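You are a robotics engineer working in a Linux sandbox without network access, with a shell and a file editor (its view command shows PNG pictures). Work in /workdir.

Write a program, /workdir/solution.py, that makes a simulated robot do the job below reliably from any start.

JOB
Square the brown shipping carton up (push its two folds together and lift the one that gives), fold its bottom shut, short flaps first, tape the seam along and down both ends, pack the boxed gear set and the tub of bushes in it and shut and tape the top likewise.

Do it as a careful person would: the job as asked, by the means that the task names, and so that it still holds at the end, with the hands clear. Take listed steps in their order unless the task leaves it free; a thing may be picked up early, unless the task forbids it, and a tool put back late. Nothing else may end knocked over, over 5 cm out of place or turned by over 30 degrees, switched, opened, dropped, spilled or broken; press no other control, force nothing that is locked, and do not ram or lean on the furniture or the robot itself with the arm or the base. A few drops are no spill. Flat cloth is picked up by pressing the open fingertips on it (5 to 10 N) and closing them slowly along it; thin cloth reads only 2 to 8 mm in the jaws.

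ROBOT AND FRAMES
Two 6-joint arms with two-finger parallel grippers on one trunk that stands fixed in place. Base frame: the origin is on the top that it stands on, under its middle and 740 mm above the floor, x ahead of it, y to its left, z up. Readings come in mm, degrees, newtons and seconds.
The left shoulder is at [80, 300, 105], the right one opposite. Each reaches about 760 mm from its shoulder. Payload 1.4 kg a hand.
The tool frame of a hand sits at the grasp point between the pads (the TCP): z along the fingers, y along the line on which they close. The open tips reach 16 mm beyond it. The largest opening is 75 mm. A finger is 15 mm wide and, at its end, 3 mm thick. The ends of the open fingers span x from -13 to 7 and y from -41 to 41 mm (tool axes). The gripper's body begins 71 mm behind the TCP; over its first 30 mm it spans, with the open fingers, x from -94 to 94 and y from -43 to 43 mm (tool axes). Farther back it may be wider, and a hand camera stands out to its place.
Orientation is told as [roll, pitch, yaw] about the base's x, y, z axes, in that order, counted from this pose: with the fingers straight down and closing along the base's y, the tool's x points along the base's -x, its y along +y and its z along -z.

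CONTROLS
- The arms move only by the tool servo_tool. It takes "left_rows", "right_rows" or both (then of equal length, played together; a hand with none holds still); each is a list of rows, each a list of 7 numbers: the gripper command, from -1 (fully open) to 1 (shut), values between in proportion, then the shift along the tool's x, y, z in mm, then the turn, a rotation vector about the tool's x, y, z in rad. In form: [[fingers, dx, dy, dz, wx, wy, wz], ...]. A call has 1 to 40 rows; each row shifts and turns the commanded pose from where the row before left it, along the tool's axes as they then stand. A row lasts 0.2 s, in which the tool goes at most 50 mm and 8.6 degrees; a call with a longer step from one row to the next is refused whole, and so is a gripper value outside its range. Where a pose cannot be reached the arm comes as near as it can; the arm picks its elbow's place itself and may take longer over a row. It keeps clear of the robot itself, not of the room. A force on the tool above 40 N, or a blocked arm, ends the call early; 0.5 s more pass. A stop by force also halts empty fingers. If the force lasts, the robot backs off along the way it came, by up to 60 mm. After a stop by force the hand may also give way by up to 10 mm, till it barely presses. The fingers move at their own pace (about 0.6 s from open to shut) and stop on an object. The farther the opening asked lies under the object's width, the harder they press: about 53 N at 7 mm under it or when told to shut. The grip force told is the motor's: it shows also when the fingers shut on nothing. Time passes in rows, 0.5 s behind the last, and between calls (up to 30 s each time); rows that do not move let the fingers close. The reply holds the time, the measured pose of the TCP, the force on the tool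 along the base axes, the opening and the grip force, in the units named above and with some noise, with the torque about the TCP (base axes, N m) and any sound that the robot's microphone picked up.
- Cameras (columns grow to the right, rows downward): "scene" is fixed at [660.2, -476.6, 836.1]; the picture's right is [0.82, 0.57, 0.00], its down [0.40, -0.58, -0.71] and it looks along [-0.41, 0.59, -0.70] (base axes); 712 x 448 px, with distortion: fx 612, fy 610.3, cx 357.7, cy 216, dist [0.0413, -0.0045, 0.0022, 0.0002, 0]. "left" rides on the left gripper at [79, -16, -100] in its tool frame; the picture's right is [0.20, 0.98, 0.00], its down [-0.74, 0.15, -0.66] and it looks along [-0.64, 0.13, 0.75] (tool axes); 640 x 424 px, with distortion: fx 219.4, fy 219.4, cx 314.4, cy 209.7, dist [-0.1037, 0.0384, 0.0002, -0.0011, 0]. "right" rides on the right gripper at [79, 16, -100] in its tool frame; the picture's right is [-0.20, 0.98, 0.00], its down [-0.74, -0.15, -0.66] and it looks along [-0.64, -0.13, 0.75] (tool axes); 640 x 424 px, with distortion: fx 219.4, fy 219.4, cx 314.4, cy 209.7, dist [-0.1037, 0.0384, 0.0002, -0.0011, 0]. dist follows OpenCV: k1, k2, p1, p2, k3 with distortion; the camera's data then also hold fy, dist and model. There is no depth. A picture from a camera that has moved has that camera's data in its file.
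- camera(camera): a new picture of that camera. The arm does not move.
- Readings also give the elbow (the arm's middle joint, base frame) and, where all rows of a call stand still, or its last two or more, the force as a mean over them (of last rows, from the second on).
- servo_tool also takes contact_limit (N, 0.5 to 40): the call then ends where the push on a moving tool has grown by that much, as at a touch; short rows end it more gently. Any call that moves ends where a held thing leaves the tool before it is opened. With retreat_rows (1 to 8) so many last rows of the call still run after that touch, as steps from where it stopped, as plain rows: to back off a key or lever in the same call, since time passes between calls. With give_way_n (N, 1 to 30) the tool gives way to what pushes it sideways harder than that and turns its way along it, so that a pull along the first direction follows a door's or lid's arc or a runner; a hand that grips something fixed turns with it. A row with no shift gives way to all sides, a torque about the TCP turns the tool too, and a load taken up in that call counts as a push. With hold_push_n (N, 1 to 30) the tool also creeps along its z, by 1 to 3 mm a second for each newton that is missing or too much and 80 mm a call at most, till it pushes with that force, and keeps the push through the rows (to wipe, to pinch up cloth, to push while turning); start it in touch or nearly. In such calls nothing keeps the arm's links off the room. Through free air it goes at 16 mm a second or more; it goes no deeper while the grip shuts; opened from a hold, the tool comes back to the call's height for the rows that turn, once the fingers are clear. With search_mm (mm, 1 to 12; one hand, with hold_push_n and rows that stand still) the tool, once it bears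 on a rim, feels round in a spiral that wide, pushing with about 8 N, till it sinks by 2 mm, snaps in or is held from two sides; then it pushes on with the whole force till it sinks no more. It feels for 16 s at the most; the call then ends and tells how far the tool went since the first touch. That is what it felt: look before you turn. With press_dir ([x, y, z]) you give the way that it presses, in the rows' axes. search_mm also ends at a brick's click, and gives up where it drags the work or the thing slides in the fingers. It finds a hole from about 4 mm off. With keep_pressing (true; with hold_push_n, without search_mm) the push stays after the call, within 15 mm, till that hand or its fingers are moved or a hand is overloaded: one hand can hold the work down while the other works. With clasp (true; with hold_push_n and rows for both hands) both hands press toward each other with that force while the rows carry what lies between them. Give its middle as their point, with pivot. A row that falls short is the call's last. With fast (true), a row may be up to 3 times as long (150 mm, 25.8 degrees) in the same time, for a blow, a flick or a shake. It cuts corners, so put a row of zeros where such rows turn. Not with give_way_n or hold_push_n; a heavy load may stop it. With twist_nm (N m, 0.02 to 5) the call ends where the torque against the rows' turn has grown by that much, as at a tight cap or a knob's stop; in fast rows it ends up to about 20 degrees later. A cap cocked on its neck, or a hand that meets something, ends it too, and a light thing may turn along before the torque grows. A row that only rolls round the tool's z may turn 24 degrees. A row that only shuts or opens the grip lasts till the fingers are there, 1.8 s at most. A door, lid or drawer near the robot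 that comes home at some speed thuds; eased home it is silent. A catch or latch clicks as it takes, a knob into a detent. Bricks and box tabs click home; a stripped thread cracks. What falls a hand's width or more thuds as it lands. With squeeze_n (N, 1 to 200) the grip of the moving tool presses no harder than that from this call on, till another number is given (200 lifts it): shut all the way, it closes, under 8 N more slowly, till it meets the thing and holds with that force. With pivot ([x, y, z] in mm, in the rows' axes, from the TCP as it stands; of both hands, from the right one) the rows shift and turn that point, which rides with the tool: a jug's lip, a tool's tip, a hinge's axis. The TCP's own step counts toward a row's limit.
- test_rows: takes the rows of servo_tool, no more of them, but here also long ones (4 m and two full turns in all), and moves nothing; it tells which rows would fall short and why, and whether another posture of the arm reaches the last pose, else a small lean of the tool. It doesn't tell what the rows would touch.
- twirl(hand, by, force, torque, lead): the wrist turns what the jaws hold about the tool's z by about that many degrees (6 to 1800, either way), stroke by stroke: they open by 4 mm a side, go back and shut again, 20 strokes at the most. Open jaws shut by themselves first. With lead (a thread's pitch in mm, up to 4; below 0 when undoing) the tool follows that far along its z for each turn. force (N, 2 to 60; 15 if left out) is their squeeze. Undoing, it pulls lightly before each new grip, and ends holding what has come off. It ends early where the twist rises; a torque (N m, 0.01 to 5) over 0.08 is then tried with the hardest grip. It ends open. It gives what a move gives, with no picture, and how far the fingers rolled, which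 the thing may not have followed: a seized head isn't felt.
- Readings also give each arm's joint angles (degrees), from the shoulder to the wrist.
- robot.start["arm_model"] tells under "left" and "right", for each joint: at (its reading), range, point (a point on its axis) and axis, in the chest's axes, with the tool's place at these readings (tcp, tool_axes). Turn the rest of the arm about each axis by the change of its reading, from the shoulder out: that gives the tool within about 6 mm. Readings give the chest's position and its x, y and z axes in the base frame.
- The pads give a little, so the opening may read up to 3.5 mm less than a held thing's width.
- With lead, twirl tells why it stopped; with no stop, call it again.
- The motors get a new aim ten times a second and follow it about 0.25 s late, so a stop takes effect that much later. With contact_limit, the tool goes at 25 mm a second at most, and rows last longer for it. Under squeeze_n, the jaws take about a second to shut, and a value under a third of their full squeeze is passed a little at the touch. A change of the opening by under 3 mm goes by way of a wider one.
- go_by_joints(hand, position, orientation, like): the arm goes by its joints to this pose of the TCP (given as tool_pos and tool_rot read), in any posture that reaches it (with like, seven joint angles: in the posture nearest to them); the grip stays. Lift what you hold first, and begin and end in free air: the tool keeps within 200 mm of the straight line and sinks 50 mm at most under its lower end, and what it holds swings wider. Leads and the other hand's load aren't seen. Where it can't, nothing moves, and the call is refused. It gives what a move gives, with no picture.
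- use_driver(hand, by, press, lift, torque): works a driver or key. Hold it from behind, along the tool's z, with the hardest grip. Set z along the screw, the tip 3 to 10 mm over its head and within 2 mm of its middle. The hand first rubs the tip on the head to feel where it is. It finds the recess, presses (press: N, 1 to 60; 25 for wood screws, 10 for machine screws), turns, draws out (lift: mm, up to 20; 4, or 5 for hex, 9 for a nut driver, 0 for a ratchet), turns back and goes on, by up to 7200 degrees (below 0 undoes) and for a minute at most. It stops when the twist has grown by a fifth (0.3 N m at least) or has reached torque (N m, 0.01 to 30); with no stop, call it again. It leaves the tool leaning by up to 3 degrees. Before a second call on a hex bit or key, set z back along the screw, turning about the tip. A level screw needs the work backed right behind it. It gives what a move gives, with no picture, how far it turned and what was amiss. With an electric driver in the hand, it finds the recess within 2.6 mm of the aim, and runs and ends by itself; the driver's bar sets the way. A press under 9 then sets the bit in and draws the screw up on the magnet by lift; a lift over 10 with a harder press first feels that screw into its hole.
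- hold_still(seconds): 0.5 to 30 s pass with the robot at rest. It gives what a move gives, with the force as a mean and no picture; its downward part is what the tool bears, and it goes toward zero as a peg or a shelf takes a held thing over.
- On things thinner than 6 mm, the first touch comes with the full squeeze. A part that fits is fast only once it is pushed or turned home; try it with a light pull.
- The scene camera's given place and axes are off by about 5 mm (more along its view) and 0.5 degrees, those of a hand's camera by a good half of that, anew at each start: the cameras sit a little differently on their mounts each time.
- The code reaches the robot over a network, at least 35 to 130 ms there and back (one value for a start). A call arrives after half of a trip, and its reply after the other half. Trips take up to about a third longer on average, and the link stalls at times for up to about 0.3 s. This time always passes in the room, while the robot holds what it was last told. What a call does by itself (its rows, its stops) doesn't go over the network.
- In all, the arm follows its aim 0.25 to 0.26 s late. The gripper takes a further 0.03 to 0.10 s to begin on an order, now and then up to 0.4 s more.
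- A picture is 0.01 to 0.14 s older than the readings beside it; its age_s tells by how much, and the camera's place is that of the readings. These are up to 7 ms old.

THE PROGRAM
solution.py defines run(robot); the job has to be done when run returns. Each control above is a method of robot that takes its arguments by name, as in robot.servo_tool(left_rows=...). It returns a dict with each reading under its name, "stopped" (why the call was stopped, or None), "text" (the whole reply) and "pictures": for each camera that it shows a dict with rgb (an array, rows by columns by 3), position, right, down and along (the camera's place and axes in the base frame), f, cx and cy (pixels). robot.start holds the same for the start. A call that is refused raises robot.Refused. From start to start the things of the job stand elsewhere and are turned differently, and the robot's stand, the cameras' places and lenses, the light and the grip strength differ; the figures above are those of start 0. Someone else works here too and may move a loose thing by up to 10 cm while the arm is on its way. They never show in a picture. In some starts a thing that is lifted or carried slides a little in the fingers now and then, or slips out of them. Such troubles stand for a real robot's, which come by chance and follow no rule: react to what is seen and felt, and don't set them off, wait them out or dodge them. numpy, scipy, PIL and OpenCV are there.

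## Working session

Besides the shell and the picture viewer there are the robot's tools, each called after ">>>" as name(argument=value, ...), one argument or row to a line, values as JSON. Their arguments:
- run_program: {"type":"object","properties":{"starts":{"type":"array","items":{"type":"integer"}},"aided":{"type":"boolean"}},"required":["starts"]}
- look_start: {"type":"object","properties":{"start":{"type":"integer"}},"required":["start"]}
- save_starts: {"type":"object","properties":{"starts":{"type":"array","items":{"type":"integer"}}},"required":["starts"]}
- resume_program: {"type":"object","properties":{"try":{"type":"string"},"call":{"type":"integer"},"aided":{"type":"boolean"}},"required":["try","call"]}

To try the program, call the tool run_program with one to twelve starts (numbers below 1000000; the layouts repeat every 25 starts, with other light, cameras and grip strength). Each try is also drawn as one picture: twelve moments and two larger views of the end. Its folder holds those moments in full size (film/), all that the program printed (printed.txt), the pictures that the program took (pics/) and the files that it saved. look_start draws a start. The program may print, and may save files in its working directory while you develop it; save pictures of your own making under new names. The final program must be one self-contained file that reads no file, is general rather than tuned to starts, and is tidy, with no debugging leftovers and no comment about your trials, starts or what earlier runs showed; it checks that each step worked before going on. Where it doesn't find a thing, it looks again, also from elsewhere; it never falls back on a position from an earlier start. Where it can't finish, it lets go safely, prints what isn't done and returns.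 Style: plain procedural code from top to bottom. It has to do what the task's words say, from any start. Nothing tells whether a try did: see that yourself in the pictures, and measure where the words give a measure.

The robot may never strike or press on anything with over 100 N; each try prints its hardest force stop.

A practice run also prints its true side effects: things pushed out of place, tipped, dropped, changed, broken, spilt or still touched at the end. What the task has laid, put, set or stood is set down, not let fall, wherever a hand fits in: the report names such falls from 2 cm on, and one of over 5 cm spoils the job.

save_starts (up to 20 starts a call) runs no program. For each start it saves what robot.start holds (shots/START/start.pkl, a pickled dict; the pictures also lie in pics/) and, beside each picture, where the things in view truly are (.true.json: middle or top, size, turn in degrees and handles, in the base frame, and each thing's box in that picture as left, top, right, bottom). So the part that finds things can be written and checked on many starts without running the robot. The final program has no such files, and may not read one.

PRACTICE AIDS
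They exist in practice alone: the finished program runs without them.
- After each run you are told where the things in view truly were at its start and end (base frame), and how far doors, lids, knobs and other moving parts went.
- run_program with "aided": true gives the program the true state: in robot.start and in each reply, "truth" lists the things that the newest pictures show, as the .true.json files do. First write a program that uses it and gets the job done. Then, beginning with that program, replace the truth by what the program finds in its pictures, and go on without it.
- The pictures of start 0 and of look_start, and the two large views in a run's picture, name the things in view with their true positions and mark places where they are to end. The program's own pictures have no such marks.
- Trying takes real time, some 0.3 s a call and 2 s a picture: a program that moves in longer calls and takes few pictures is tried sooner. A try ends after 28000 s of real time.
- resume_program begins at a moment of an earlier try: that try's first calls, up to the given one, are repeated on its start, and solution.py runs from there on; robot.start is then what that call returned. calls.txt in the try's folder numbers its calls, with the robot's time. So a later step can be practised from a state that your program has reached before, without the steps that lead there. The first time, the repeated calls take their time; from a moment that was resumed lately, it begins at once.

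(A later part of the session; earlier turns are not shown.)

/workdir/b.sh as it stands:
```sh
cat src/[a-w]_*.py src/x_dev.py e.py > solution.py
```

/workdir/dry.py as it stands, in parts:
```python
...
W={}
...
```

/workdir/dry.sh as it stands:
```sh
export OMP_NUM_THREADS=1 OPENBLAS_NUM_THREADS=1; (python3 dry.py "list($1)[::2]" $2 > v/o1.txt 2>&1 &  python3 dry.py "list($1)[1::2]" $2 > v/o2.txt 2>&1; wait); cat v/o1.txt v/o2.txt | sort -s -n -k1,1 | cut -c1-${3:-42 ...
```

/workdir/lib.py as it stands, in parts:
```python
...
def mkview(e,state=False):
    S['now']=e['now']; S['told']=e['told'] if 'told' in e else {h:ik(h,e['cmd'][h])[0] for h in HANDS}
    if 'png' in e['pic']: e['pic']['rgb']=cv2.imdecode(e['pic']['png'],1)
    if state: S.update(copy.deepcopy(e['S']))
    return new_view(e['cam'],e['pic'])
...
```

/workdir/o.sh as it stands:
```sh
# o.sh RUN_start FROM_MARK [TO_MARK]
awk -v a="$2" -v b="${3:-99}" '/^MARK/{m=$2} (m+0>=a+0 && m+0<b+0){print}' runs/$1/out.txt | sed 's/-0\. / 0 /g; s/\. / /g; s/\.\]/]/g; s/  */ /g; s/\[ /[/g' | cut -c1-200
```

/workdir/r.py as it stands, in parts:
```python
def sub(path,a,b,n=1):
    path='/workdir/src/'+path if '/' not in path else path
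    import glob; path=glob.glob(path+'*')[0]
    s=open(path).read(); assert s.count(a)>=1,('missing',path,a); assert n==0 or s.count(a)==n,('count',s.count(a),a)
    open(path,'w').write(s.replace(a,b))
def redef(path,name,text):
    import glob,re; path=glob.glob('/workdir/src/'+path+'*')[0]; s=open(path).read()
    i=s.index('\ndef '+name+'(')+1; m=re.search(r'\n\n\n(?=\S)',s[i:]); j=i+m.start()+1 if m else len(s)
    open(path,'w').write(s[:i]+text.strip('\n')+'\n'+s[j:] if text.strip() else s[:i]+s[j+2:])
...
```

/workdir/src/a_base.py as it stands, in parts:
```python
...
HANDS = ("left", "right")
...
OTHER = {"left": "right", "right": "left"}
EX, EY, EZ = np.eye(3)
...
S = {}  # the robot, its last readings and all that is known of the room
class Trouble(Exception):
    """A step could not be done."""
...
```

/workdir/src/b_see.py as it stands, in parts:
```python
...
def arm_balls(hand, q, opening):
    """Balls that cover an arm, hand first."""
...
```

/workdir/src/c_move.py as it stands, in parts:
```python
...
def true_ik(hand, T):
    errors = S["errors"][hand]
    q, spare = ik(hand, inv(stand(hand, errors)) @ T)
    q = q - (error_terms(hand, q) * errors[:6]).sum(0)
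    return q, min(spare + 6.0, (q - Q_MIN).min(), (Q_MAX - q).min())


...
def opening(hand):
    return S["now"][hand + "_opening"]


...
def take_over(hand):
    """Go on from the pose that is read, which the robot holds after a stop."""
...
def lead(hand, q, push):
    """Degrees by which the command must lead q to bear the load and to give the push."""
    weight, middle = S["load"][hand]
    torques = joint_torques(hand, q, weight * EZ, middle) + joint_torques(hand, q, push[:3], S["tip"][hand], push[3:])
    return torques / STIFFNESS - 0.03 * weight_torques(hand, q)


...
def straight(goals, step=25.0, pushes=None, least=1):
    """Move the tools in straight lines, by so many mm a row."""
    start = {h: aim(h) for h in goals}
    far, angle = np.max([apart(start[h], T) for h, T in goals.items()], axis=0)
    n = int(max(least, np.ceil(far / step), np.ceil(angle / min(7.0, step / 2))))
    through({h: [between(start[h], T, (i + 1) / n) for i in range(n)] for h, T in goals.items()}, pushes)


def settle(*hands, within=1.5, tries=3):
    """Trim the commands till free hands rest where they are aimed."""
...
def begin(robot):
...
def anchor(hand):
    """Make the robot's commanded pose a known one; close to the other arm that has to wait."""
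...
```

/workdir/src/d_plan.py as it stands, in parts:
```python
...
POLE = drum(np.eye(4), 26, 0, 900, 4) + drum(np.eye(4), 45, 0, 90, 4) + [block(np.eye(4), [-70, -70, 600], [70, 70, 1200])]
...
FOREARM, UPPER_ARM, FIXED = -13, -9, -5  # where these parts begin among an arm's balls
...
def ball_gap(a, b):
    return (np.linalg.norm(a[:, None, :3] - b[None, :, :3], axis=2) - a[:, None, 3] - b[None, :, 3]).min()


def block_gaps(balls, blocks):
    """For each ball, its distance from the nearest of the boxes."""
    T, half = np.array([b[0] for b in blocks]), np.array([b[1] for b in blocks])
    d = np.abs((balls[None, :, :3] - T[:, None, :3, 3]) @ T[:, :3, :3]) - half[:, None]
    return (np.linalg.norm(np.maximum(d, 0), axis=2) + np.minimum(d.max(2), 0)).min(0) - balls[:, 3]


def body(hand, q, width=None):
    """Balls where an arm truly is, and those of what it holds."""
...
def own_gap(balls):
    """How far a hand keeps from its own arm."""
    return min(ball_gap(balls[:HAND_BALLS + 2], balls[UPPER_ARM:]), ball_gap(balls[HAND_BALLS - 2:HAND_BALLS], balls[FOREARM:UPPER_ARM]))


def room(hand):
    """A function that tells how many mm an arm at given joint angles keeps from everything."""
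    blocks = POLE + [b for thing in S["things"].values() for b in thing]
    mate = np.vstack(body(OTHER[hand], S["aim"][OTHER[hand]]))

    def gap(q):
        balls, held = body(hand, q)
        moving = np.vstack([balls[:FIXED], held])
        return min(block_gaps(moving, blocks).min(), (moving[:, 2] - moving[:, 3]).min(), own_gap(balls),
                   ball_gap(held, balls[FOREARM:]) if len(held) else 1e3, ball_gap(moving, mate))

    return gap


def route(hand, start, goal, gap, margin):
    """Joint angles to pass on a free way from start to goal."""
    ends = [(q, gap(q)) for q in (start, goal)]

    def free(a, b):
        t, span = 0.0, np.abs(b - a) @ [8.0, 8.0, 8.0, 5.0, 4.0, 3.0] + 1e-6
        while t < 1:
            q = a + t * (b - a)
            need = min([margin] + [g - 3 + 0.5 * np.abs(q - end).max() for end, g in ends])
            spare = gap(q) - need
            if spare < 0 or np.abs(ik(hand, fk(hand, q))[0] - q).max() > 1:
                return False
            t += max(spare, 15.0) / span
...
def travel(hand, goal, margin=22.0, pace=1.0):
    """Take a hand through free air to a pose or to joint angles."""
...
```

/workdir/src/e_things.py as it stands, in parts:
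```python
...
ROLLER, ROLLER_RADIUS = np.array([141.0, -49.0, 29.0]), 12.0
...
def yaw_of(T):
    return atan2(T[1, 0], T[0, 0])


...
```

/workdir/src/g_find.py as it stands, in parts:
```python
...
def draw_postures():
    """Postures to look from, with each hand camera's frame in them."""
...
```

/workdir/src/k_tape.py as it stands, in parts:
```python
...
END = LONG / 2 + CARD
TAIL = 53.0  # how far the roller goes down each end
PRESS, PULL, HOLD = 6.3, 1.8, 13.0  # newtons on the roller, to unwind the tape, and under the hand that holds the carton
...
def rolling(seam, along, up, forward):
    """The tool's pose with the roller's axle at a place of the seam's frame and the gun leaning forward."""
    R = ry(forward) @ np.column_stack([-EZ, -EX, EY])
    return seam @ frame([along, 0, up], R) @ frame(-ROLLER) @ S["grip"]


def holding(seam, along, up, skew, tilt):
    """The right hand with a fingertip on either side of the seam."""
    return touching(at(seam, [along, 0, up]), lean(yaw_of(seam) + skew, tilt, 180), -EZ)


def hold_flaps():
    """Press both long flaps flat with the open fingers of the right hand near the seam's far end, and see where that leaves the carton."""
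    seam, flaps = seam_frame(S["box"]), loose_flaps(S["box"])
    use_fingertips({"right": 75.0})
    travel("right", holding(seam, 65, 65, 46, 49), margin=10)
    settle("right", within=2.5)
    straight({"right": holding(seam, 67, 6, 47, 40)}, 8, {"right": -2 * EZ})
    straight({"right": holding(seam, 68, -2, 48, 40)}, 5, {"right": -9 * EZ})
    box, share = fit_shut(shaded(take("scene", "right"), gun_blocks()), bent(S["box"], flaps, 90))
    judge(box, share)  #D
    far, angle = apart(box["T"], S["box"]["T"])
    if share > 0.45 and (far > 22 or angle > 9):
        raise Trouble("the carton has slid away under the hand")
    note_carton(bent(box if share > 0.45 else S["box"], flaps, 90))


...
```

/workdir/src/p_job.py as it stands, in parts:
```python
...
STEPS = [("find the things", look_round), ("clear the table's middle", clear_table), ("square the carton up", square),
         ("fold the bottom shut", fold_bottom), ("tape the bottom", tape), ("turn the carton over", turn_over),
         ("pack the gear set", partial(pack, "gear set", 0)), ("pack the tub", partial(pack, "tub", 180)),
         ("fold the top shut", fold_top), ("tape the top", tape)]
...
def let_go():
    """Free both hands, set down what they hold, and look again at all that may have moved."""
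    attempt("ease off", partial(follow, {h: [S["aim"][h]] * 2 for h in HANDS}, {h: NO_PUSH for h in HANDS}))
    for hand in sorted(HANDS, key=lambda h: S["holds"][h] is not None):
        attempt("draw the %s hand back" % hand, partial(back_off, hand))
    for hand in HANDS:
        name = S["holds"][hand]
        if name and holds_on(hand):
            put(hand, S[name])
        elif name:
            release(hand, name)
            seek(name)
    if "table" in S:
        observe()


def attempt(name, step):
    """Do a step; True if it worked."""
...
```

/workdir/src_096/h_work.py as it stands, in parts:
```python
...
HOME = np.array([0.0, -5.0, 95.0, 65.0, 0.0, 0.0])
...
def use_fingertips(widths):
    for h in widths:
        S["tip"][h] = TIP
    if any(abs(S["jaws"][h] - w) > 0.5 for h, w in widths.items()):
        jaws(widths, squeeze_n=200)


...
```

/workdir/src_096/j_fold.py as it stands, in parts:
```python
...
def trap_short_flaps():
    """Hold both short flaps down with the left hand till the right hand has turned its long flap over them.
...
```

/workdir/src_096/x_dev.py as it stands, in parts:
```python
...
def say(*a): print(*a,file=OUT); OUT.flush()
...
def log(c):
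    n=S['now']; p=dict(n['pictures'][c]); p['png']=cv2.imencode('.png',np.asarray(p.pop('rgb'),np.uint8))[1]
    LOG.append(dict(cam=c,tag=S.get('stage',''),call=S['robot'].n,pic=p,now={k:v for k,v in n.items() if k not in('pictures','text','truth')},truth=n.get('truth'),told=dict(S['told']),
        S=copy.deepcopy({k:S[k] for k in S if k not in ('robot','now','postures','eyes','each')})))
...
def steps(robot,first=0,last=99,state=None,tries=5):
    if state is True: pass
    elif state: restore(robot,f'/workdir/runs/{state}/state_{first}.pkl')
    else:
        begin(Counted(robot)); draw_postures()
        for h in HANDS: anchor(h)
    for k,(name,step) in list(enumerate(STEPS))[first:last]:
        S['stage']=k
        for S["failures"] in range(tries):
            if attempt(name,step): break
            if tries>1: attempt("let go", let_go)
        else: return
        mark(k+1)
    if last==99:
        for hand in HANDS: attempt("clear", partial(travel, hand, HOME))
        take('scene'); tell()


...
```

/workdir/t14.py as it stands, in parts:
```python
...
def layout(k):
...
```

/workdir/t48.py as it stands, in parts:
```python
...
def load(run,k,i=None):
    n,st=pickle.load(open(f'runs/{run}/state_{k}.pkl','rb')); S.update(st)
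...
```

```bash
cd /workdir; sed -n 40,275p src/m_pack.py
```

```text
def empty(hand):
    S["holds"][hand], S["held"][hand], S["load"][hand] = None, np.zeros((0, 4)), (0.0, np.zeros(3))
    S["tip"][hand], S["push"][hand] = np.zeros(3), np.zeros(6)


def grip_ease(hand, T, name=None):
    """How well an arm gets down to a pose, at the thing of that name."""
    poses = (T, shifted(T, HOVER))
    if min(ik(hand, P)[1] for P in poses) < -2:
        return -99.0
    low, high = (ease(hand, P, S["things"]["carton"], 60.0 if name == "gun" else 75.0, ignore=name) for P in poses)
    return min(low.min(), high[0] + 10, high[1:].min(), 28.0)


def best_grip(hand, name, T, choices):
    """That one of the grips which suits the hand best for the thing at T, and its ease."""
    scores = [grip_ease(hand, T @ grip, name) - 0.05 * k - 0.02 * abs(ik(hand, T @ grip)[0][5]) for k, grip in enumerate(choices)]
    return choices[int(np.argmax(scores))], max(scores)


def make_room(hand, T):
    """Take the other hand away if it is near where this one is to go."""
    other, there = OTHER[hand], np.vstack(body(hand, true_ik(hand, T)[0]))
    if ball_gap(there, body(other, S["aim"][other])[0][:FIXED]) < 50:
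        travel(other, HOME + [25 * SIDE[other], -20, 15, 0, 0, 0], margin=14)


def holds_on(hand):
    name = S["holds"][hand]
    say('hold', name, opening(hand))  #D
    return GRIP_WIDTHS[name][0] < opening(hand) < GRIP_WIDTHS[name][1]


def check_hold(hand):
    if not holds_on(hand):
        raise Trouble("the %s has slipped out of the fingers" % S["holds"][hand])


def release(hand, name):
    jaws({hand: 60.0 if name == "gun" else 75.0}, squeeze_n=200)
    empty(hand)


def gun_shows(view, T, rays):
    """Which rays of a view meet the red parts of the gun at T, and which the top of its roll of tape."""
    eye = inv(T) @ view["T"]
    origin, rays = eye[:3, 3], rays @ eye[:3, :3].T + 1e-9
    reach = (53 - origin[2]) / rays[:, 2:]
    radius = np.linalg.norm(origin[:2] + np.where(reach > 0, reach, 1e4) * rays[:, :2] - [33, 8], axis=1)
    near, far = np.sort((HANDLE - origin)[:, None] / rays, axis=0)
    return (radius < 38) | ((radius > 54) & (near.max(1) < far.min(1))), (radius > 39) & (radius < 54)


def see_grip(hand, views):
    """Note how the gun hangs in the fingers, where it may have slid or sagged; True if it is still held well."""
    G, pivot = tool(hand) @ inv(S["first grip"]), frame(S["first grip"][:3, 3])
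    views = shaded(views, S["things"]["carton"])
    own = next(view for view in views if view["camera"] == hand)
    rays = own["rays"][::2, ::2][own["depth"][::2, ::2] > 150]
    red, orange = (2 * suit(own, kinds, project(own, at(own["T"], rays))) - 1 for kinds in ("red", "orange card"))

    def hanging(x):
        return G @ pivot @ nudge(x) @ inv(pivot)

    def score(x):
        reds, ring = gun_shows(own, hanging(x), rays)
        return (red @ reds + 0.5 * orange @ ring) / ((red > 0).sum() + 20) - 0.003 * np.linalg.norm(x * [1, 1, 1, 1, 2, 1])

    best = np.zeros(6)
    for step, span in ((8.0, 3), (4.0, 2), (2.0, 2)):
        moves = lattice(*[step * np.arange(-span, span + 1)] * 3) @ np.eye(6)[[0, 2, 4]]
        best = max(best + moves, key=score)
    sc = score(best)  #D
    G = hanging(best)
    x, _ = fit(views, lambda x: outline("gun", hanging(x)), OUTLINES["gun"], [6, 1.5, 4, 1, 4, 1], (6, 4, 4))
    in_hand(hand, "gun", inv(hanging(x)) @ tool(hand))
    say('grip', best[::2], round(sc, 2), x, round(_, 2), S["grip"][:3, 3], atan2(S["grip"][0, 2], -S["grip"][2, 2]).round(1)); gun(hand)  #D
    return S["grip"][2, 3] < 37 and abs(S["grip"][0, 2]) < sin(14)


def hover_over(hand, name, choices):
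    """Bring the open hand over a thing and look at it, from there or else from afar, till it lies as expected; gives the grip."""
    sought = False
    for _ in range(5):
        grip = best_grip(hand, name, S[name], choices)[0]
        make_room(hand, S[name] @ grip)
        travel(hand, shifted(S[name] @ grip, HOVER), margin=16)
        settle(hand)
        was, yaws = S[name], [0] if name == "tub" else yaw_of(S[name]) + np.arange(-40, 41, 4)
        now = find(shaded(take(hand, "scene"), S["things"]["carton"]), name, was[:2, 3], (110, 110), yaws)
        if now is None and not sought:
            seek(name)
            sought = True
            continue
        far, angle = apart(was, was if now is None else note(name, now))
        if far < 14 and angle < 8:
            return grip
    raise Trouble("the %s does not stay where it is seen" % name)


def pick(hand, name, choices):
    """Grip a thing from above and lift it; grip it anew if it is missed or slips.

    Fingers that have come down on the gun's roll try farther back on its handle.
    """
    back = 0.0
    for _ in range(4):
        release(hand, name)
        grip = S["first grip"] = hover_over(hand, name, choices)
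        T = S[name] @ shifted(grip, -back * EX)
        straight({hand: shifted(T, 34 * EZ)}, 10)
        settle(hand)
        straight({hand: T}, 8)
        if tool(hand)[2, 3] > T[2, 3] + 15:
            say('came down on it', tool(hand)[2, 3] - T[2, 3])  #D
            back += 5.0 * (name == "gun")
            straight({hand: shifted(T, HOVER)}, 10)
            continue
        jaws({hand: 0.0}, squeeze_n=200 if name == "gun" else 35)
        in_hand(hand, name, grip)
        straight({hand: shifted(T, HOVER)}, 10)
        if not holds_on(hand):
            note(name, S[name])
        elif name != "gun" or see_grip(hand, take(hand, "scene")):
            return
        else:
            set_down(hand, S[name])
    release(hand, name)
    raise Trouble("the %s does not stay in the fingers" % name)


def set_down(hand, place):
    """Lower what the hand holds over a place on the table, and let go."""
    name, T = S["holds"][hand], place @ S["grip"]
    straight({hand: shifted(T, 8 * EZ)}, 10)
    check_hold(hand)
    straight({hand: shifted(T, -4 * EZ)}, 3)
    weight, S["tip"][hand] = S["load"][hand]
    if weight:
        straight({hand: shifted(T, -EZ)}, 3, {hand: -weight * EZ}, least=4)
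    release(hand, name)
    straight({hand: shifted(T, HOVER)}, 14)
    note(name, place)


def put(hand, place):
    """Carry what the hand holds to a place on the table, or to another if that is out of reach, and set it down."""
    name = S["holds"][hand]
    if min(true_ik(hand, shifted(place @ S["grip"], up * HOVER))[1] for up in (0, 1)) < -2:
        place = place_for(name, hand, S["grip"], hand, grips(name), [])[1]
    make_room(hand, place @ S["grip"])
    travel(hand, shifted(place @ S["grip"], HOVER), margin=22, pace=0.7)
    settle(hand, within=3.0)
    check_hold(hand)
    if name == "gun":
        see_grip(hand, take(hand, "scene"))
    set_down(hand, place)


def spare_room(name, spots, yaw, keep_out):
    """How far a thing that is laid at these spots keeps from all else; less than 20 at the table's edge and in the boxes."""
    balls = thing_balls(name)
    feet = [block(frame(foot(h)), [-45, -105, -105], [45, 105, 100]) for h in HANDS]
    blocks = POLE + feet + [b for other, thing in S["things"].items() if other != name for b in thing]
    laid = np.tile(np.column_stack([balls[:, :3] @ rz(yaw).T * [1, 1, 0.3], balls[:, 3]]), (len(spots), 1, 1))
    laid[..., :3] += spots[:, None]
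    gaps, clear = (block_gaps(laid.reshape(-1, 4), near).reshape(len(spots), -1).min(1) for near in (blocks, keep_out + feet))
    return np.min([gaps - 3, 2 * clear + 20, 2 * (inside_table(laid[..., :3]) - laid[..., 3]).min(1) + 10], axis=0)


def free_places(name, hands, keep_out):
    """Places for a thing that are clear of all else, those handiest for these hands first."""
    spots, found = lattice(np.arange(0, 580, 20), np.arange(-700, 701, 20), 0), []
    for yaw in range(0, 360, {"gun": 15, "gear set": 30, "tub": 45}[name]):
        gaps, held = spare_room(name, spots, yaw, keep_out), spots + rz(yaw) @ grips(name)[0][:3, 3]
        cost = np.max([np.abs(np.linalg.norm((held - foot(h))[:, :2], axis=1) - 320) for h in hands], axis=0)
        found += [(cost[k] - 3 * min(gaps[k], 55), *spots[k, :2], yaw) for k in np.flatnonzero(gaps > 8)]
    return [spot(*place) for _, *place in sorted(found)]


def place_for(name, hand, grip, taker, wanted, keep_out):
    """How handy the best free place is where this hand can set the thing down for the taker, and that place."""
    def better(best, place):
        score = spare_room(name, place[None, :3, 3], yaw_of(place), keep_out)[0]
        for h, choices in ((hand, [grip]), (taker, wanted)):
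            score = min(score, best_grip(h, name, place, choices)[1]) if score > best[0] else score
        return (score, place) if score > best[0] else best

    best = (-40.0, S[name])
    near = (p for p in free_places(name, {hand, taker}, keep_out)
            if ik(hand, p @ grip)[1] > 4 and any(ik(taker, p @ g)[1] > 4 for g in wanted))
    for place, _ in zip(near, range(250)):
        best = better(best, place)
        if best[0] > 20:
            return best
    for spread in np.geomspace(25, 2, 250):
        best = better(best, best[1] @ spot(*spread * RANDOM.normal(size=3) * [1, 1, 0.6]))
    return best


def best_move(taker, name, wanted, keep_out):
    """The handiest way to move a thing for the taker: its ease, the hand, its grip and the new place."""
    best = (-99.0, None, None, None)
    for hand in (taker, OTHER[taker]):
        for choices in [[g] for g in grips(name)] if name == "gun" else [grips(name)]:
            grip, easy = best_grip(hand, name, S[name], choices)
            if easy + 6 > max(best[0], 0) and best[0] < 16:
                score, place = place_for(name, hand, grip, taker, wanted, keep_out)
                best = max(best, (min(score, easy + 6), hand, grip, place), key=lambda move: move[0])
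    return best


def hand_to(taker, name, wanted, keep_out):
    """Move a thing, from hand to hand if need be, till it lies clear of the boxes and the taker can take one of these grips."""
    def handiness():
        balls = np.column_stack([at(S[name], thing_balls(name)[:, :3]), thing_balls(name)[:, 3]])
        return -99 if keep_out and block_gaps(balls, keep_out).min() < -18 else best_grip(taker, name, S[name], wanted)[1]

    for enough in (12 if keep_out else 2, 2, 2):
        if handiness() > enough:
            return
        score, hand, grip, place = best_move(taker, name, wanted, keep_out)
        if score < 9 and name != "gun" and best_grip(taker, name, S[name], grips(name))[1] < 0:
            score, hand, grip, place = best_move(taker, name, grips(name), [])
        if score < max(handiness(), 0):
            break
        say('move', name, hand, place[:2, 3], round(yaw_of(place)), round(score))  #D
        pick(hand, name, [grip] if name == "gun" else grips(name))
        put(hand, place if name == "gun" else on_table(place @ grip @ inv(S["grip"])))
    if handiness() < -4:
        raise NoWay("there is no free place for the %s" % name)


def fetch(hand, name, wanted):
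    hand_to(hand, name, wanted, [])
    pick(hand, name, wanted)
```

```bash
cd /workdir; cat r.py; cat > t.py <<'E'
import sys; sys.argv=sys.argv[:1]
from dry import *
os.environ['LIM']='25'
L=pickle.load(open('runs/098_start107/log.pkl','rb'))
E=[e for e in L if 424<e['call']<456]
print([(e['call'],e['cam']) for e in E])
E=[e for e in E if e['call']<449]
layout(7); P=S['postures']
for k in range(3):
    mkview(E[-1],True); S['stage']=8; W.clear()
    print(S['box']['T'][:3,3],yaw_of(S['box']['T']),S['box']['flaps'])
    trap_short_flaps(); print(W)
E
python3 t.py; sh o.sh 098_start107 8 9 | head -30
```

```text
def sub(path,a,b,n=1):
    path='/workdir/src/'+path if '/' not in path else path
    import glob; path=glob.glob(path+'*')[0]
    s=open(path).read(); assert s.count(a)>=1,('missing',path,a); assert n==0 or s.count(a)==n,('count',s.count(a),a)
    open(path,'w').write(s.replace(a,b))
def redef(path,name,text):
    import glob,re; path=glob.glob('/workdir/src/'+path+'*')[0]; s=open(path).read()
    i=s.index('\ndef '+name+'(')+1; m=re.search(r'\n\n\n(?=\S)',s[i:]); j=i+m.start()+1 if m else len(s)
    open(path,'w').write(s[:i]+text.strip('\n')+'\n'+s[j:] if text.strip() else s[:i]+s[j+2:])
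def add(path,text):
    import glob; path=glob.glob('/workdir/src/'+path+'*')[0]; s=open(path).read()
    open(path,'w').write(s.rstrip('\n')+'\n\n\n'+text.strip('\n')+'\n')
[(427, 'scene'), (428, 'left'), (429, 'right'), (439, 'scene'), (440, 'left'), (441, 'right')]
[240.  99.  51.] 39.90965255066271 [90. 90. 90. 90. 77. 77.  2. -1.]
{(8, 'meet_flaps.trav', 'arms'): 23, (8, 'trap_short_flaps.meet', 'arms'): 23, (8, 'trap_short_flaps.bend', 'arms'): 18}
[240.  99.  51.] 39.90965255066271 [90. 90. 90. 90. 77. 77.  2. -1.]
{(8, 'meet_flaps.trav', 'arms'): 11, (8, 'trap_short_flaps.bend', 'arms'): 18}
[240.  99.  51.] 39.90965255066271 [90. 90. 90. 90. 77. 77.  2. -1.]
{(8, 'meet_flaps.trav', 'arms'): 22, (8, 'trap_short_flaps.meet', 'arms'): 24, (8, 'trap_short_flaps.bend', 'arms'): 18}
MARK 8 call 424 t 893.0
 V 0.7 [240 99 51] yaw 40 a 88 [90 90 90 90 -1 0 2 -1] | err [16 -4 0] 1.5 0.6 [0 0 0 0 -1 0 1 0]
easiest left 0 [45 45 180]
easiest right 29 [-15 60 180]
bend 128 [-8 -4]
 T [223 103 50] rpy [180 0 41] a 87.7 [90 90 90 90 129 129 1 -1]
 V 0.84 [241 99 51] yaw 40 a 88 [90 90 90 90 79 78 1 0] | err [18 -3 1] 1.0 0.4 [0 0 0 0 2 -1 0 1]
easiest right 22 15
 ! 449 ['right hand out of reach, approached as far as the arm can: row 15 (row 15: the arm would meet the other arm; short by 4.0 mm and 2.0 degrees)']
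EXC Trouble('the robot stopped short (out of reach)') attempt:2595 > fold_top:2527 > fold_shut:2512 > trap_short_flaps:1800 > meet_flaps:1735 > travel:583 > follow:392 > send:371
 ! 451 ['left hand out of reach, approached as far as the arm can: row 2 (row 2: the arm would meet the other arm; short by 11.0 mm and 0.0 degrees)']
EXC Trouble('the robot stopped short (out of reach)') attempt:2595 > back_off:2573 > follow:392 > send:371
ANCHOR left [0.1 0 0 0 -0.1 0 ]
ANCHOR right [0.4 -0.6 -0.8 0.6 -1.2 -0.7]
 V 0.83 [240 99 51] yaw 40 a 88 [90 90 90 90 79 82 0 0] | err [17 -3 1] 1.5 0.3 [0 0 0 0 2 3 -1 1]
 V 0.82 [240 99 51] yaw 40 a 88 [90 90 90 90 80 83 0 1] | err [17 -3 1] 1.5 0.3 [0 0 0 0 2 4 -1 1]
easiest left 25 [-90 57 -80]
easiest right 30 [90 57 -135]
slack 6.3
 on [19 -16 -22] [-6 4 -25]
 on [19 -15 -16] [-6 3 -25]
 T [233 95 50] rpy [180 0 43] a 87.7 [90 90 90 90 78 78 1 -1]
 V 0.85 [250 93 50] yaw 41 a 88 [90 90 90 90 76 76 1 0] | err [17 -2 -0] 1.9 0.4 [0 0 0 0 -2 -2 0 1]
easiest right 21 15
bend 46 [3]
 T [233 95 50] rpy [-180 0 43] a 87.7 [90 90 90 90 101 102 1 39]
bend 86 [-9]
 T [234 94 50] rpy [-180 0 43] a 87.7 [90 90 90 90 90 90 1 90]
 V 0.75 [251 89 50] yaw 41 a 88 [90 90 90 90 86 91 0 52] | err [16 -4 -0] 1.6 0.3 [0 0 0 0 1 3 -1 0]
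easiest right 26 [15 60 60]
```

```bash
cd /workdir; cat > e1.py <<'E'
from r import *
redef('d_','room','''
def room(hand):
    """A function that tells how many mm an arm at given joint angles keeps from everything.

    The other arm counts both where it truly is and where the robot reckons it, since the robot stops short of meeting itself.
    """
    blocks, other = POLE + [b for thing in S["things"].values() for b in thing], OTHER[hand]
    mate, reckoned = np.vstack(body(other, S["aim"][other])), arm_balls(other, S["told"][other], opening(other))

    def gap(q):
        balls, held = body(hand, q)
        moving = np.vstack([balls[:FIXED], held])
        apart_by = ball_gap(moving, mate)
        if apart_by < 90:
            apart_by = min(apart_by, ball_gap(arm_balls(hand, q, opening(hand)), reckoned))
        return min(block_gaps(moving, blocks).min(), (moving[:, 2] - moving[:, 3]).min(), own_gap(balls),
                   ball_gap(held, balls[FOREARM:]) if len(held) else 1e3, apart_by)

    return gap


def reckoned_balls(hand, T, push):
    """Balls where the robot reckons an arm to be that is to push in this pose."""
    q = true_ik(hand, T)[0]
    return arm_balls(hand, q + lead(hand, q, np.r_[push, 0, 0, 0]), opening(hand))
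''')
sub('k_','''    use_fingertips({"right": 75.0})
    travel("right", holding(seam, 65, 65, 46, 49), margin=10)
    settle("right", within=2.5)
    straight({"right": holding(seam, 67, 6, 47, 40)}, 8, {"right": -2 * EZ})
    straight({"right": holding(seam, 68, -2, 48, 40)}, 5, {"right": -9 * EZ})
''','''    use_fingertips({"right": 75.0})
    gunner = np.vstack([reckoned_balls("left", rolling(seam, -END - ROLLER_RADIUS, up, 3), PRESS * seam[:3, 0]) for up in (-TAIL, -25, -9)])
    along, skew, tilt = max(((68, 48, 40), (68, 49, 44), (66, 52, 48), (65, 56, 48), (64, 60, 49)), key=lambda c: min(
        ball_gap(gunner, reckoned_balls("right", holding(seam, c[0], -2, *c[1:]), -HOLD * EZ)), 36 if S["failures"] else 24))
    say('holder', skew, tilt)  #D
    travel("right", holding(seam, 65, 65, 46, 49), margin=10)
    settle("right", within=2.5)
    straight({"right": holding(seam, along - 1, 6, skew - 1, tilt)}, 8, {"right": -2 * EZ})
    straight({"right": holding(seam, along, -2, skew, tilt)}, 5, {"right": -9 * EZ})
''')
sub('p_','''        attempt("draw the %s hand back" % hand, partial(back_off, hand))
''','''        attempt("draw the %s hand back" % hand, partial(back_off, hand))
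        if S["holds"][OTHER[hand]]:
            take_clear(hand)
''')
redef('p_','run','''
def take_clear(hand):
    attempt("take the %s hand clear" % hand, partial(travel, hand, HOME, margin=16))


def see_through(name, step):
    """Do a step, and begin it anew after a mishap; True if it worked in the end."""
    for S["failures"] in range(5):
        if attempt(name, step):
            return True
        if not any(attempt("let go", let_go) for _ in range(3)) and any(S["holds"].values()):
            break
    return False


def run(robot):
    begin(robot)
    draw_postures()
    for hand in HANDS:
        anchor(hand)
    for k, (name, step) in enumerate(STEPS):
        if not see_through(name, step):
            print("Not done: " + ", ".join(name for name, _ in STEPS[k:]))
            break
    for hand in HANDS:
        take_clear(hand)
''')
sub('x_','''        for S["failures"] in range(tries):
            if attempt(name,step): break
            if tries>1: attempt("let go", let_go)
        else: return
''','''        if not see_through(name,step): return
''')
E
python3 e1.py; python3 t.py; ERR=098_start111 LIM=14 sh dry.sh "[11,22,5,3]" 5 700; cat e.py
```

```text
[(427, 'scene'), (428, 'left'), (429, 'right'), (439, 'scene'), (440, 'left'), (441, 'right')]
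[240.  99.  51.] 39.90965255066271 [90. 90. 90. 90. 77. 77.  2. -1.]
{(8, 'meet_flaps.trav', 'arms'): 23, (8, 'trap_short_flaps.meet', 'arms'): 23, (8, 'trap_short_flaps.bend', 'arms'): 18}
[240.  99.  51.] 39.90965255066271 [90. 90. 90. 90. 77. 77.  2. -1.]
{(8, 'meet_flaps.trav', 'arms'): 11, (8, 'trap_short_flaps.bend', 'arms'): 18}
[240.  99.  51.] 39.90965255066271 [90. 90. 90. 90. 77. 77.  2. -1.]
{(8, 'meet_flaps.trav', 'arms'): 22, (8, 'trap_short_flaps.meet', 'arms'): 24, (8, 'trap_short_flaps.bend', 'arms'): 18}
3 t 22  
5 t 47  1:hover_over.trav:polel=1 8:trap_short_flaps.meet:leafr=-3 8:trap_short_flaps.bend:arms=10
11 t 21  4:bring_gun:polel=-3 8:trap_short_flaps.bend:arms=13
22 t 50  1:pick:ownl=-8 8:trap_short_flaps.bend:arms=6
def trial(robot): steps(robot)
```

```bash
cd /workdir; python3 - <<'E'
from r import *
sub('d_','ball_gap(arm_balls(hand, q, opening(hand)), reckoned))','ball_gap(arm_balls(hand, q, opening(hand)), reckoned) - 8)')
E
cat > e.py <<'E'
_roll=roll
def roll(along,up,*a,**k):
    r=_roll(along,up,*a,**k)
    if up==-9 and S['stage']==9 and not S.get('injected') and S['errors']['left'][0,0]+S['errors']['right'][0,0]<-2.9:
        S['injected']=True
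        for h in HANDS: take_over(h) if h=='left' else None
        raise Trouble('injected')
    return r
def trial(robot): steps(robot)
E
python3 t.py; sh dry.sh "[22,23,3,9,14,12]" 6 300; sh b.sh
```

```text
[(427, 'scene'), (428, 'left'), (429, 'right'), (439, 'scene'), (440, 'left'), (441, 'right')]
[240.  99.  51.] 39.90965255066271 [90. 90. 90. 90. 77. 77.  2. -1.]
{(8, 'meet_flaps.trav', 'arms'): 23, (8, 'trap_short_flaps.meet', 'arms'): 23, (8, 'trap_short_flaps.bend', 'arms'): 18}
[240.  99.  51.] 39.90965255066271 [90. 90. 90. 90. 77. 77.  2. -1.]
{(8, 'trap_short_flaps.bend', 'arms'): 18}
[240.  99.  51.] 39.90965255066271 [90. 90. 90. 90. 77. 77.  2. -1.]
{(8, 'meet_flaps.trav', 'arms'): 22, (8, 'trap_short_flaps.meet', 'arms'): 24, (8, 'trap_short_flaps.bend', 'arms'): 18}
3 t 23  4:bring_gun:polel=-2
9 t 20  4:bring_gun:polel=0
12 t 50  
14 t 23  9:bring_gun:polel=-4 9:tape_near_end:polel=1
22 t 50  
23 t 44  4:bring_gun:polel=-3
```

>>> run_program(
  starts=[111,107,104,106,109,113,124,127,128,133,135,139],
  aided=true,
)

```text
start 111: the program ran to its end; ended at 1409 s after 699 calls; force stops 0; side effects: none; picture: runs/099_start111/film.png
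truly, at the start (base frame, mm): brown shipping carton middle [215.0, 140.0, 2.0], turned 90.0 degrees; boxed gear set middle [336.0, -91.0, 18.0], turned -10.0 degrees; brown shipping carton inside top [257.0, 140.0, 79.0], turned 90.0 degrees; tub of bushes middle [318.0, -173.0, 19.0], turned 11.0 degrees; brown shipping carton back bottom flap middle [301.0, 290.0, 11.0], turned to 0.0 degrees (shut 90.0, open 0.0); blue plug middle [325.0, -444.0, 7.0], turned -90.0 degrees; brown shipping carton back wall middle [215.0, 290.0, 11.0], turned to 178.0 degrees (shut 90.0, open 0.0); brown shipping carton front bottom flap middle [301.0, 140.0, 2.0], turned to 0.0 degrees (shut 90.0, open 0.0); brown shipping carton left bottom flap middle [297.0, 110.0, 8.0], turned to 0.0 degrees (shut 90.0, open 0.0); blue plug middle [325.0, -496.0, 7.0], turned -90.0 degrees; brown shipping carton left wall middle [215.0, 110.0, 8.0], turned to 2.0 degrees (shut 90.0, open 0.0); brown shipping carton back top flap middle [129.0, 290.0, 11.0], turned to 0.0 degrees (shut 90.0, open 0.0); blue motor lead middle [201.0, -470.0, 3.0]; brown shipping carton front top flap middle [129.0, 140.0, 2.0], turned to 0.0 degrees (shut 90.0, open 0.0); brown shipping carton left top flap middle [133.0, 110.0, 8.0], turned to 0.0 degrees (shut 90.0, open 0.0); red tape gun middle [186.0, 541.0, 29.0], turned -170.0 degrees
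truly, at the end (base frame, mm): brown shipping carton middle [179.0, 158.0, 50.0], turned 44.0 degrees; brown shipping carton right top flap middle [281.0, 150.0, 94.0], turned to 90.0 degrees (shut 90.0, open 0.0); brown shipping carton right wall middle [309.0, 176.0, 50.0], turned to 90.8 degrees (shut 90.0, open 0.0); blue plug middle [325.0, -444.0, 7.0], turned -90.0 degrees; brown shipping carton front top flap middle [206.0, 130.0, 98.0], turned to 90.3 degrees (shut 90.0, open 0.0); brown shipping carton back top flap middle [258.0, 73.0, 98.0], turned to 90.3 degrees (shut 90.0, open 0.0); blue plug middle [325.0, -496.0, 7.0], turned -90.0 degrees; blue motor lead middle [201.0, -470.0, 3.0]; brown shipping carton back wall middle [285.0, 46.0, 50.0], turned to 89.2 degrees (shut 90.0, open 0.0); brown shipping carton left top flap middle [183.0, 54.0, 94.0], turned to 90.0 degrees (shut 90.0, open 0.0); red tape gun middle [173.0, 545.0, 29.0], turned -167.0 degrees; brown shipping carton left wall middle [155.0, 27.0, 50.0], turned to 90.8 degrees (shut 90.0, open 0.0)
truly, parts that move: brown shipping carton back bottom flap turns from 90 (shut) to 0 (open) degrees: 0 at the start, 0 to 90.4 on the way, 90 at the end; brown shipping carton back wall turns from 90 (shut) to 0 (open) degrees: 178 at the start, 45 to 178 on the way, 89.2 at the end; brown shipping carton front bottom flap turns from 90 (shut) to 0 (open) degrees: 0 at the start, 0 to 90.4 on the way, 90 at the end; brown shipping carton left bottom flap turns from 90 (shut) to 0 (open) degrees: 0 at the start, 0 to 152.6 on the way, 89.7 at the end; brown shipping carton left wall turns from 90 (shut) to 0 (open) degrees: 2 at the start, 2 to 135 on the way, 90.8 at the end; brown shipping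 carton back top flap turns from 90 (shut) to 0 (open) degrees: 0 at the start, -3.4 to 90.3 on the way, 90.3 at the end; brown shipping carton front top flap turns from 90 (shut) to 0 (open) degrees: 0 at the start, 0 to 90.3 on the way, 90.3 at the end; brown shipping carton left top flap turns from 90 (shut) to 0 (open) degrees: 0 at the start, -1.4 to 129 on the way, 90 at the end
Could not tape the top: injected

start 107: the program ran to its end; ended at 1588 s after 763 calls; force stops 0; side effects: none; picture: runs/099_start107/film.png
truly, at the start (base frame, mm): brown shipping carton middle [215.0, 140.0, 2.0], turned 90.0 degrees; boxed gear set middle [338.0, -114.0, 18.0], turned 129.0 degrees; brown shipping carton inside top [257.0, 140.0, 79.0], turned 90.0 degrees; tub of bushes middle [132.0, -4.0, 19.0], turned -172.0 degrees; brown shipping carton back bottom flap middle [301.0, 290.0, 11.0], turned to 0.0 degrees (shut 90.0, open 0.0); blue plug middle [325.0, -444.0, 7.0], turned -90.0 degrees; brown shipping carton back wall middle [215.0, 290.0, 11.0], turned to 178.0 degrees (shut 90.0, open 0.0); brown shipping carton front bottom flap middle [301.0, 140.0, 2.0], turned to 0.0 degrees (shut 90.0, open 0.0); brown shipping carton left bottom flap middle [297.0, 110.0, 8.0], turned to 0.0 degrees (shut 90.0, open 0.0); blue plug middle [325.0, -496.0, 7.0], turned -90.0 degrees; brown shipping carton left wall middle [215.0, 110.0, 8.0], turned to 2.0 degrees (shut 90.0, open 0.0); brown shipping carton back top flap middle [129.0, 290.0, 11.0], turned to 0.0 degrees (shut 90.0, open 0.0); blue motor lead middle [201.0, -470.0, 3.0]; brown shipping carton front top flap middle [129.0, 140.0, 2.0], turned to 0.0 degrees (shut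 90.0, open 0.0); brown shipping carton left top flap middle [133.0, 110.0, 8.0], turned to 0.0 degrees (shut 90.0, open 0.0); red tape gun middle [186.0, 541.0, 29.0], turned -170.0 degrees
truly, at the end (base frame, mm): brown shipping carton middle [181.0, 150.0, 50.0], turned 43.0 degrees; brown shipping carton right top flap middle [287.0, 142.0, 94.0], turned to 90.0 degrees (shut 90.0, open 0.0); brown shipping carton right wall middle [314.0, 169.0, 50.0], turned to 87.4 degrees (shut 90.0, open 0.0); blue plug middle [325.0, -444.0, 7.0], turned -90.0 degrees; brown shipping carton front top flap middle [207.0, 122.0, 98.0], turned to 90.1 degrees (shut 90.0, open 0.0); brown shipping carton back top flap middle [264.0, 70.0, 98.0], turned to 90.3 degrees (shut 90.0, open 0.0); blue plug middle [325.0, -496.0, 7.0], turned -90.0 degrees; blue motor lead middle [201.0, -470.0, 3.0]; brown shipping carton back wall middle [290.0, 42.0, 50.0], turned to 92.6 degrees (shut 90.0, open 0.0); brown shipping carton left top flap middle [184.0, 50.0, 94.0], turned to 90.0 degrees (shut 90.0, open 0.0); red tape gun middle [176.0, 539.0, 29.0], turned -168.0 degrees; brown shipping carton left wall middle [158.0, 23.0, 50.0], turned to 87.4 degrees (shut 90.0, open 0.0)
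truly, parts that move: brown shipping carton back bottom flap turns from 90 (shut) to 0 (open) degrees: 0 at the start, 0 to 90.3 on the way, 90 at the end; brown shipping carton back wall turns from 90 (shut) to 0 (open) degrees: 178 at the start, 45 to 178 on the way, 92.6 at the end; brown shipping carton front bottom flap turns from 90 (shut) to 0 (open) degrees: 0 at the start, 0 to 90.4 on the way, 90 at the end; brown shipping carton left bottom flap turns from 90 (shut) to 0 (open) degrees: 0 at the start, 0 to 153.8 on the way, 89.7 at the end; brown shipping carton left wall turns from 90 (shut) to 0 (open) degrees: 2 at the start, 2 to 135 on the way, 87.4 at the end; brown shipping carton back top flap turns from 90 (shut) to 0 (open) degrees: 0 at the start, -2.3 to 90.3 on the way, 90.3 at the end; brown shipping carton front top flap turns from 90 (shut) to 0 (open) degrees: 0 at the start, 0 to 90.3 on the way, 90.1 at the end; brown shipping carton left top flap turns from 90 (shut) to 0 (open) degrees: 0 at the start, 0 to 129 on the way, 90 at the end
Could not tape the bottom: the tape does not lie along the seam and down both ends
Could not fold the top shut: the robot stopped short (stopped in row 1 (left hand): the arm was blocked; the commanded pose is now the measured one)
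Could not tape the top: injected

start 104: the program ran to its end; ended at 1385 s after 650 calls; force stops 0; side effects: none; picture: runs/099_start104/film.png
truly, at the start (base frame, mm): boxed gear set middle [231.0, 242.0, 18.0], turned 177.0 degrees; brown shipping carton inside top [87.0, -96.0, 79.0], turned -88.0 degrees; tub of bushes middle [196.0, 110.0, 19.0], turned -18.0 degrees; brown shipping carton back top flap middle [221.0, -241.0, 11.0], turned to 0.0 degrees (shut 90.0, open 0.0); brown shipping carton right top flap middle [218.0, -271.0, 4.0], turned to -0.0 degrees (shut 90.0, open 0.0); red tape gun middle [238.0, -459.0, 29.0], turned 13.0 degrees; carton leaflet middle [507.0, -64.0, 133.0], turned -86.0 degrees; brown shipping carton right wall middle [136.0, -275.0, 4.0], turned to 2.0 degrees (shut 90.0, open 0.0); brown shipping carton back wall middle [135.0, -244.0, 11.0], turned to 178.0 degrees (shut 90.0, open 0.0); brown shipping carton left top flap middle [211.0, -61.0, 8.0], turned to 0.0 degrees (shut 90.0, open 0.0); blue motor lead middle [149.0, 520.0, 3.0]; brown shipping carton right bottom flap middle [54.0, -277.0, 4.0], turned to -0.0 degrees (shut 90.0, open 0.0); brown shipping carton back bottom flap middle [49.0, -247.0, 11.0], turned to 0.0 degrees (shut 90.0, open 0.0); brown shipping carton left wall middle [128.0, -64.0, 8.0], turned to 2.0 degrees (shut 90.0, open 0.0); brown shipping carton front bottom flap middle [43.0, -98.0, 2.0], turned to 0.0 degrees (shut 90.0, open 0.0); brown shipping carton left bottom flap middle [46.0, -67.0, 8.0], turned to 0.0 degrees (shut 90.0, open 0.0)
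truly, at the end (base frame, mm): brown shipping carton middle [303.0, 37.0, 50.0], turned -136.0 degrees; brown shipping carton left top flap middle [299.0, 143.0, 94.0], turned to 89.8 degrees (shut 90.0, open 0.0); brown shipping carton left wall middle [327.0, 168.0, 50.0], turned to 91.6 degrees (shut 90.0, open 0.0); brown shipping carton back top flap middle [225.0, 123.0, 98.0], turned to 89.6 degrees (shut 90.0, open 0.0); red tape gun middle [237.0, -464.0, 29.0], turned 14.0 degrees; brown shipping carton back wall middle [199.0, 151.0, 50.0], turned to 88.4 degrees (shut 90.0, open 0.0); brown shipping carton front top flap middle [276.0, 65.0, 98.0], turned to 90.1 degrees (shut 90.0, open 0.0); carton leaflet middle [507.0, -64.0, 133.0], turned -86.0 degrees; brown shipping carton right top flap middle [202.0, 46.0, 94.0], turned to 89.8 degrees (shut 90.0, open 0.0); blue motor lead middle [149.0, 520.0, 3.0]; brown shipping carton right wall middle [174.0, 20.0, 50.0], turned to 91.6 degrees (shut 90.0, open 0.0)
truly, parts that move: brown shipping carton back top flap turns from 90 (shut) to 0 (open) degrees: 0 at the start, -0.5 to 89.6 on the way, 89.6 at the end; brown shipping carton right top flap turns from 90 (shut) to 0 (open) degrees: -0 at the start, -0 to 128.6 on the way, 89.8 at the end; brown shipping carton right wall turns from 90 (shut) to 0 (open) degrees: 2 at the start, 2 to 135 on the way, 91.6 at the end; brown shipping carton back wall turns from 90 (shut) to 0 (open) degrees: 178 at the start, 45 to 178 on the way, 88.4 at the end; brown shipping carton left top flap turns from 90 (shut) to 0 (open) degrees: 0 at the start, 0 to 128.9 on the way, 89.8 at the end; brown shipping carton right bottom flap turns from 90 (shut) to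 0 (open) degrees: -0 at the start, -0 to 151.4 on the way, 89.7 at the end; brown shipping carton back bottom flap turns from 90 (shut) to 0 (open) degrees: 0 at the start, -1.5 to 90.4 on the way, 90 at the end; brown shipping carton left wall turns from 90 (shut) to 0 (open) degrees: 2 at the start, 2 to 135 on the way, 91.6 at the end

start 106: the program ran to its end; ended at 1490 s after 721 calls; force stops 0; side effects: none; picture: runs/099_start106/film.png
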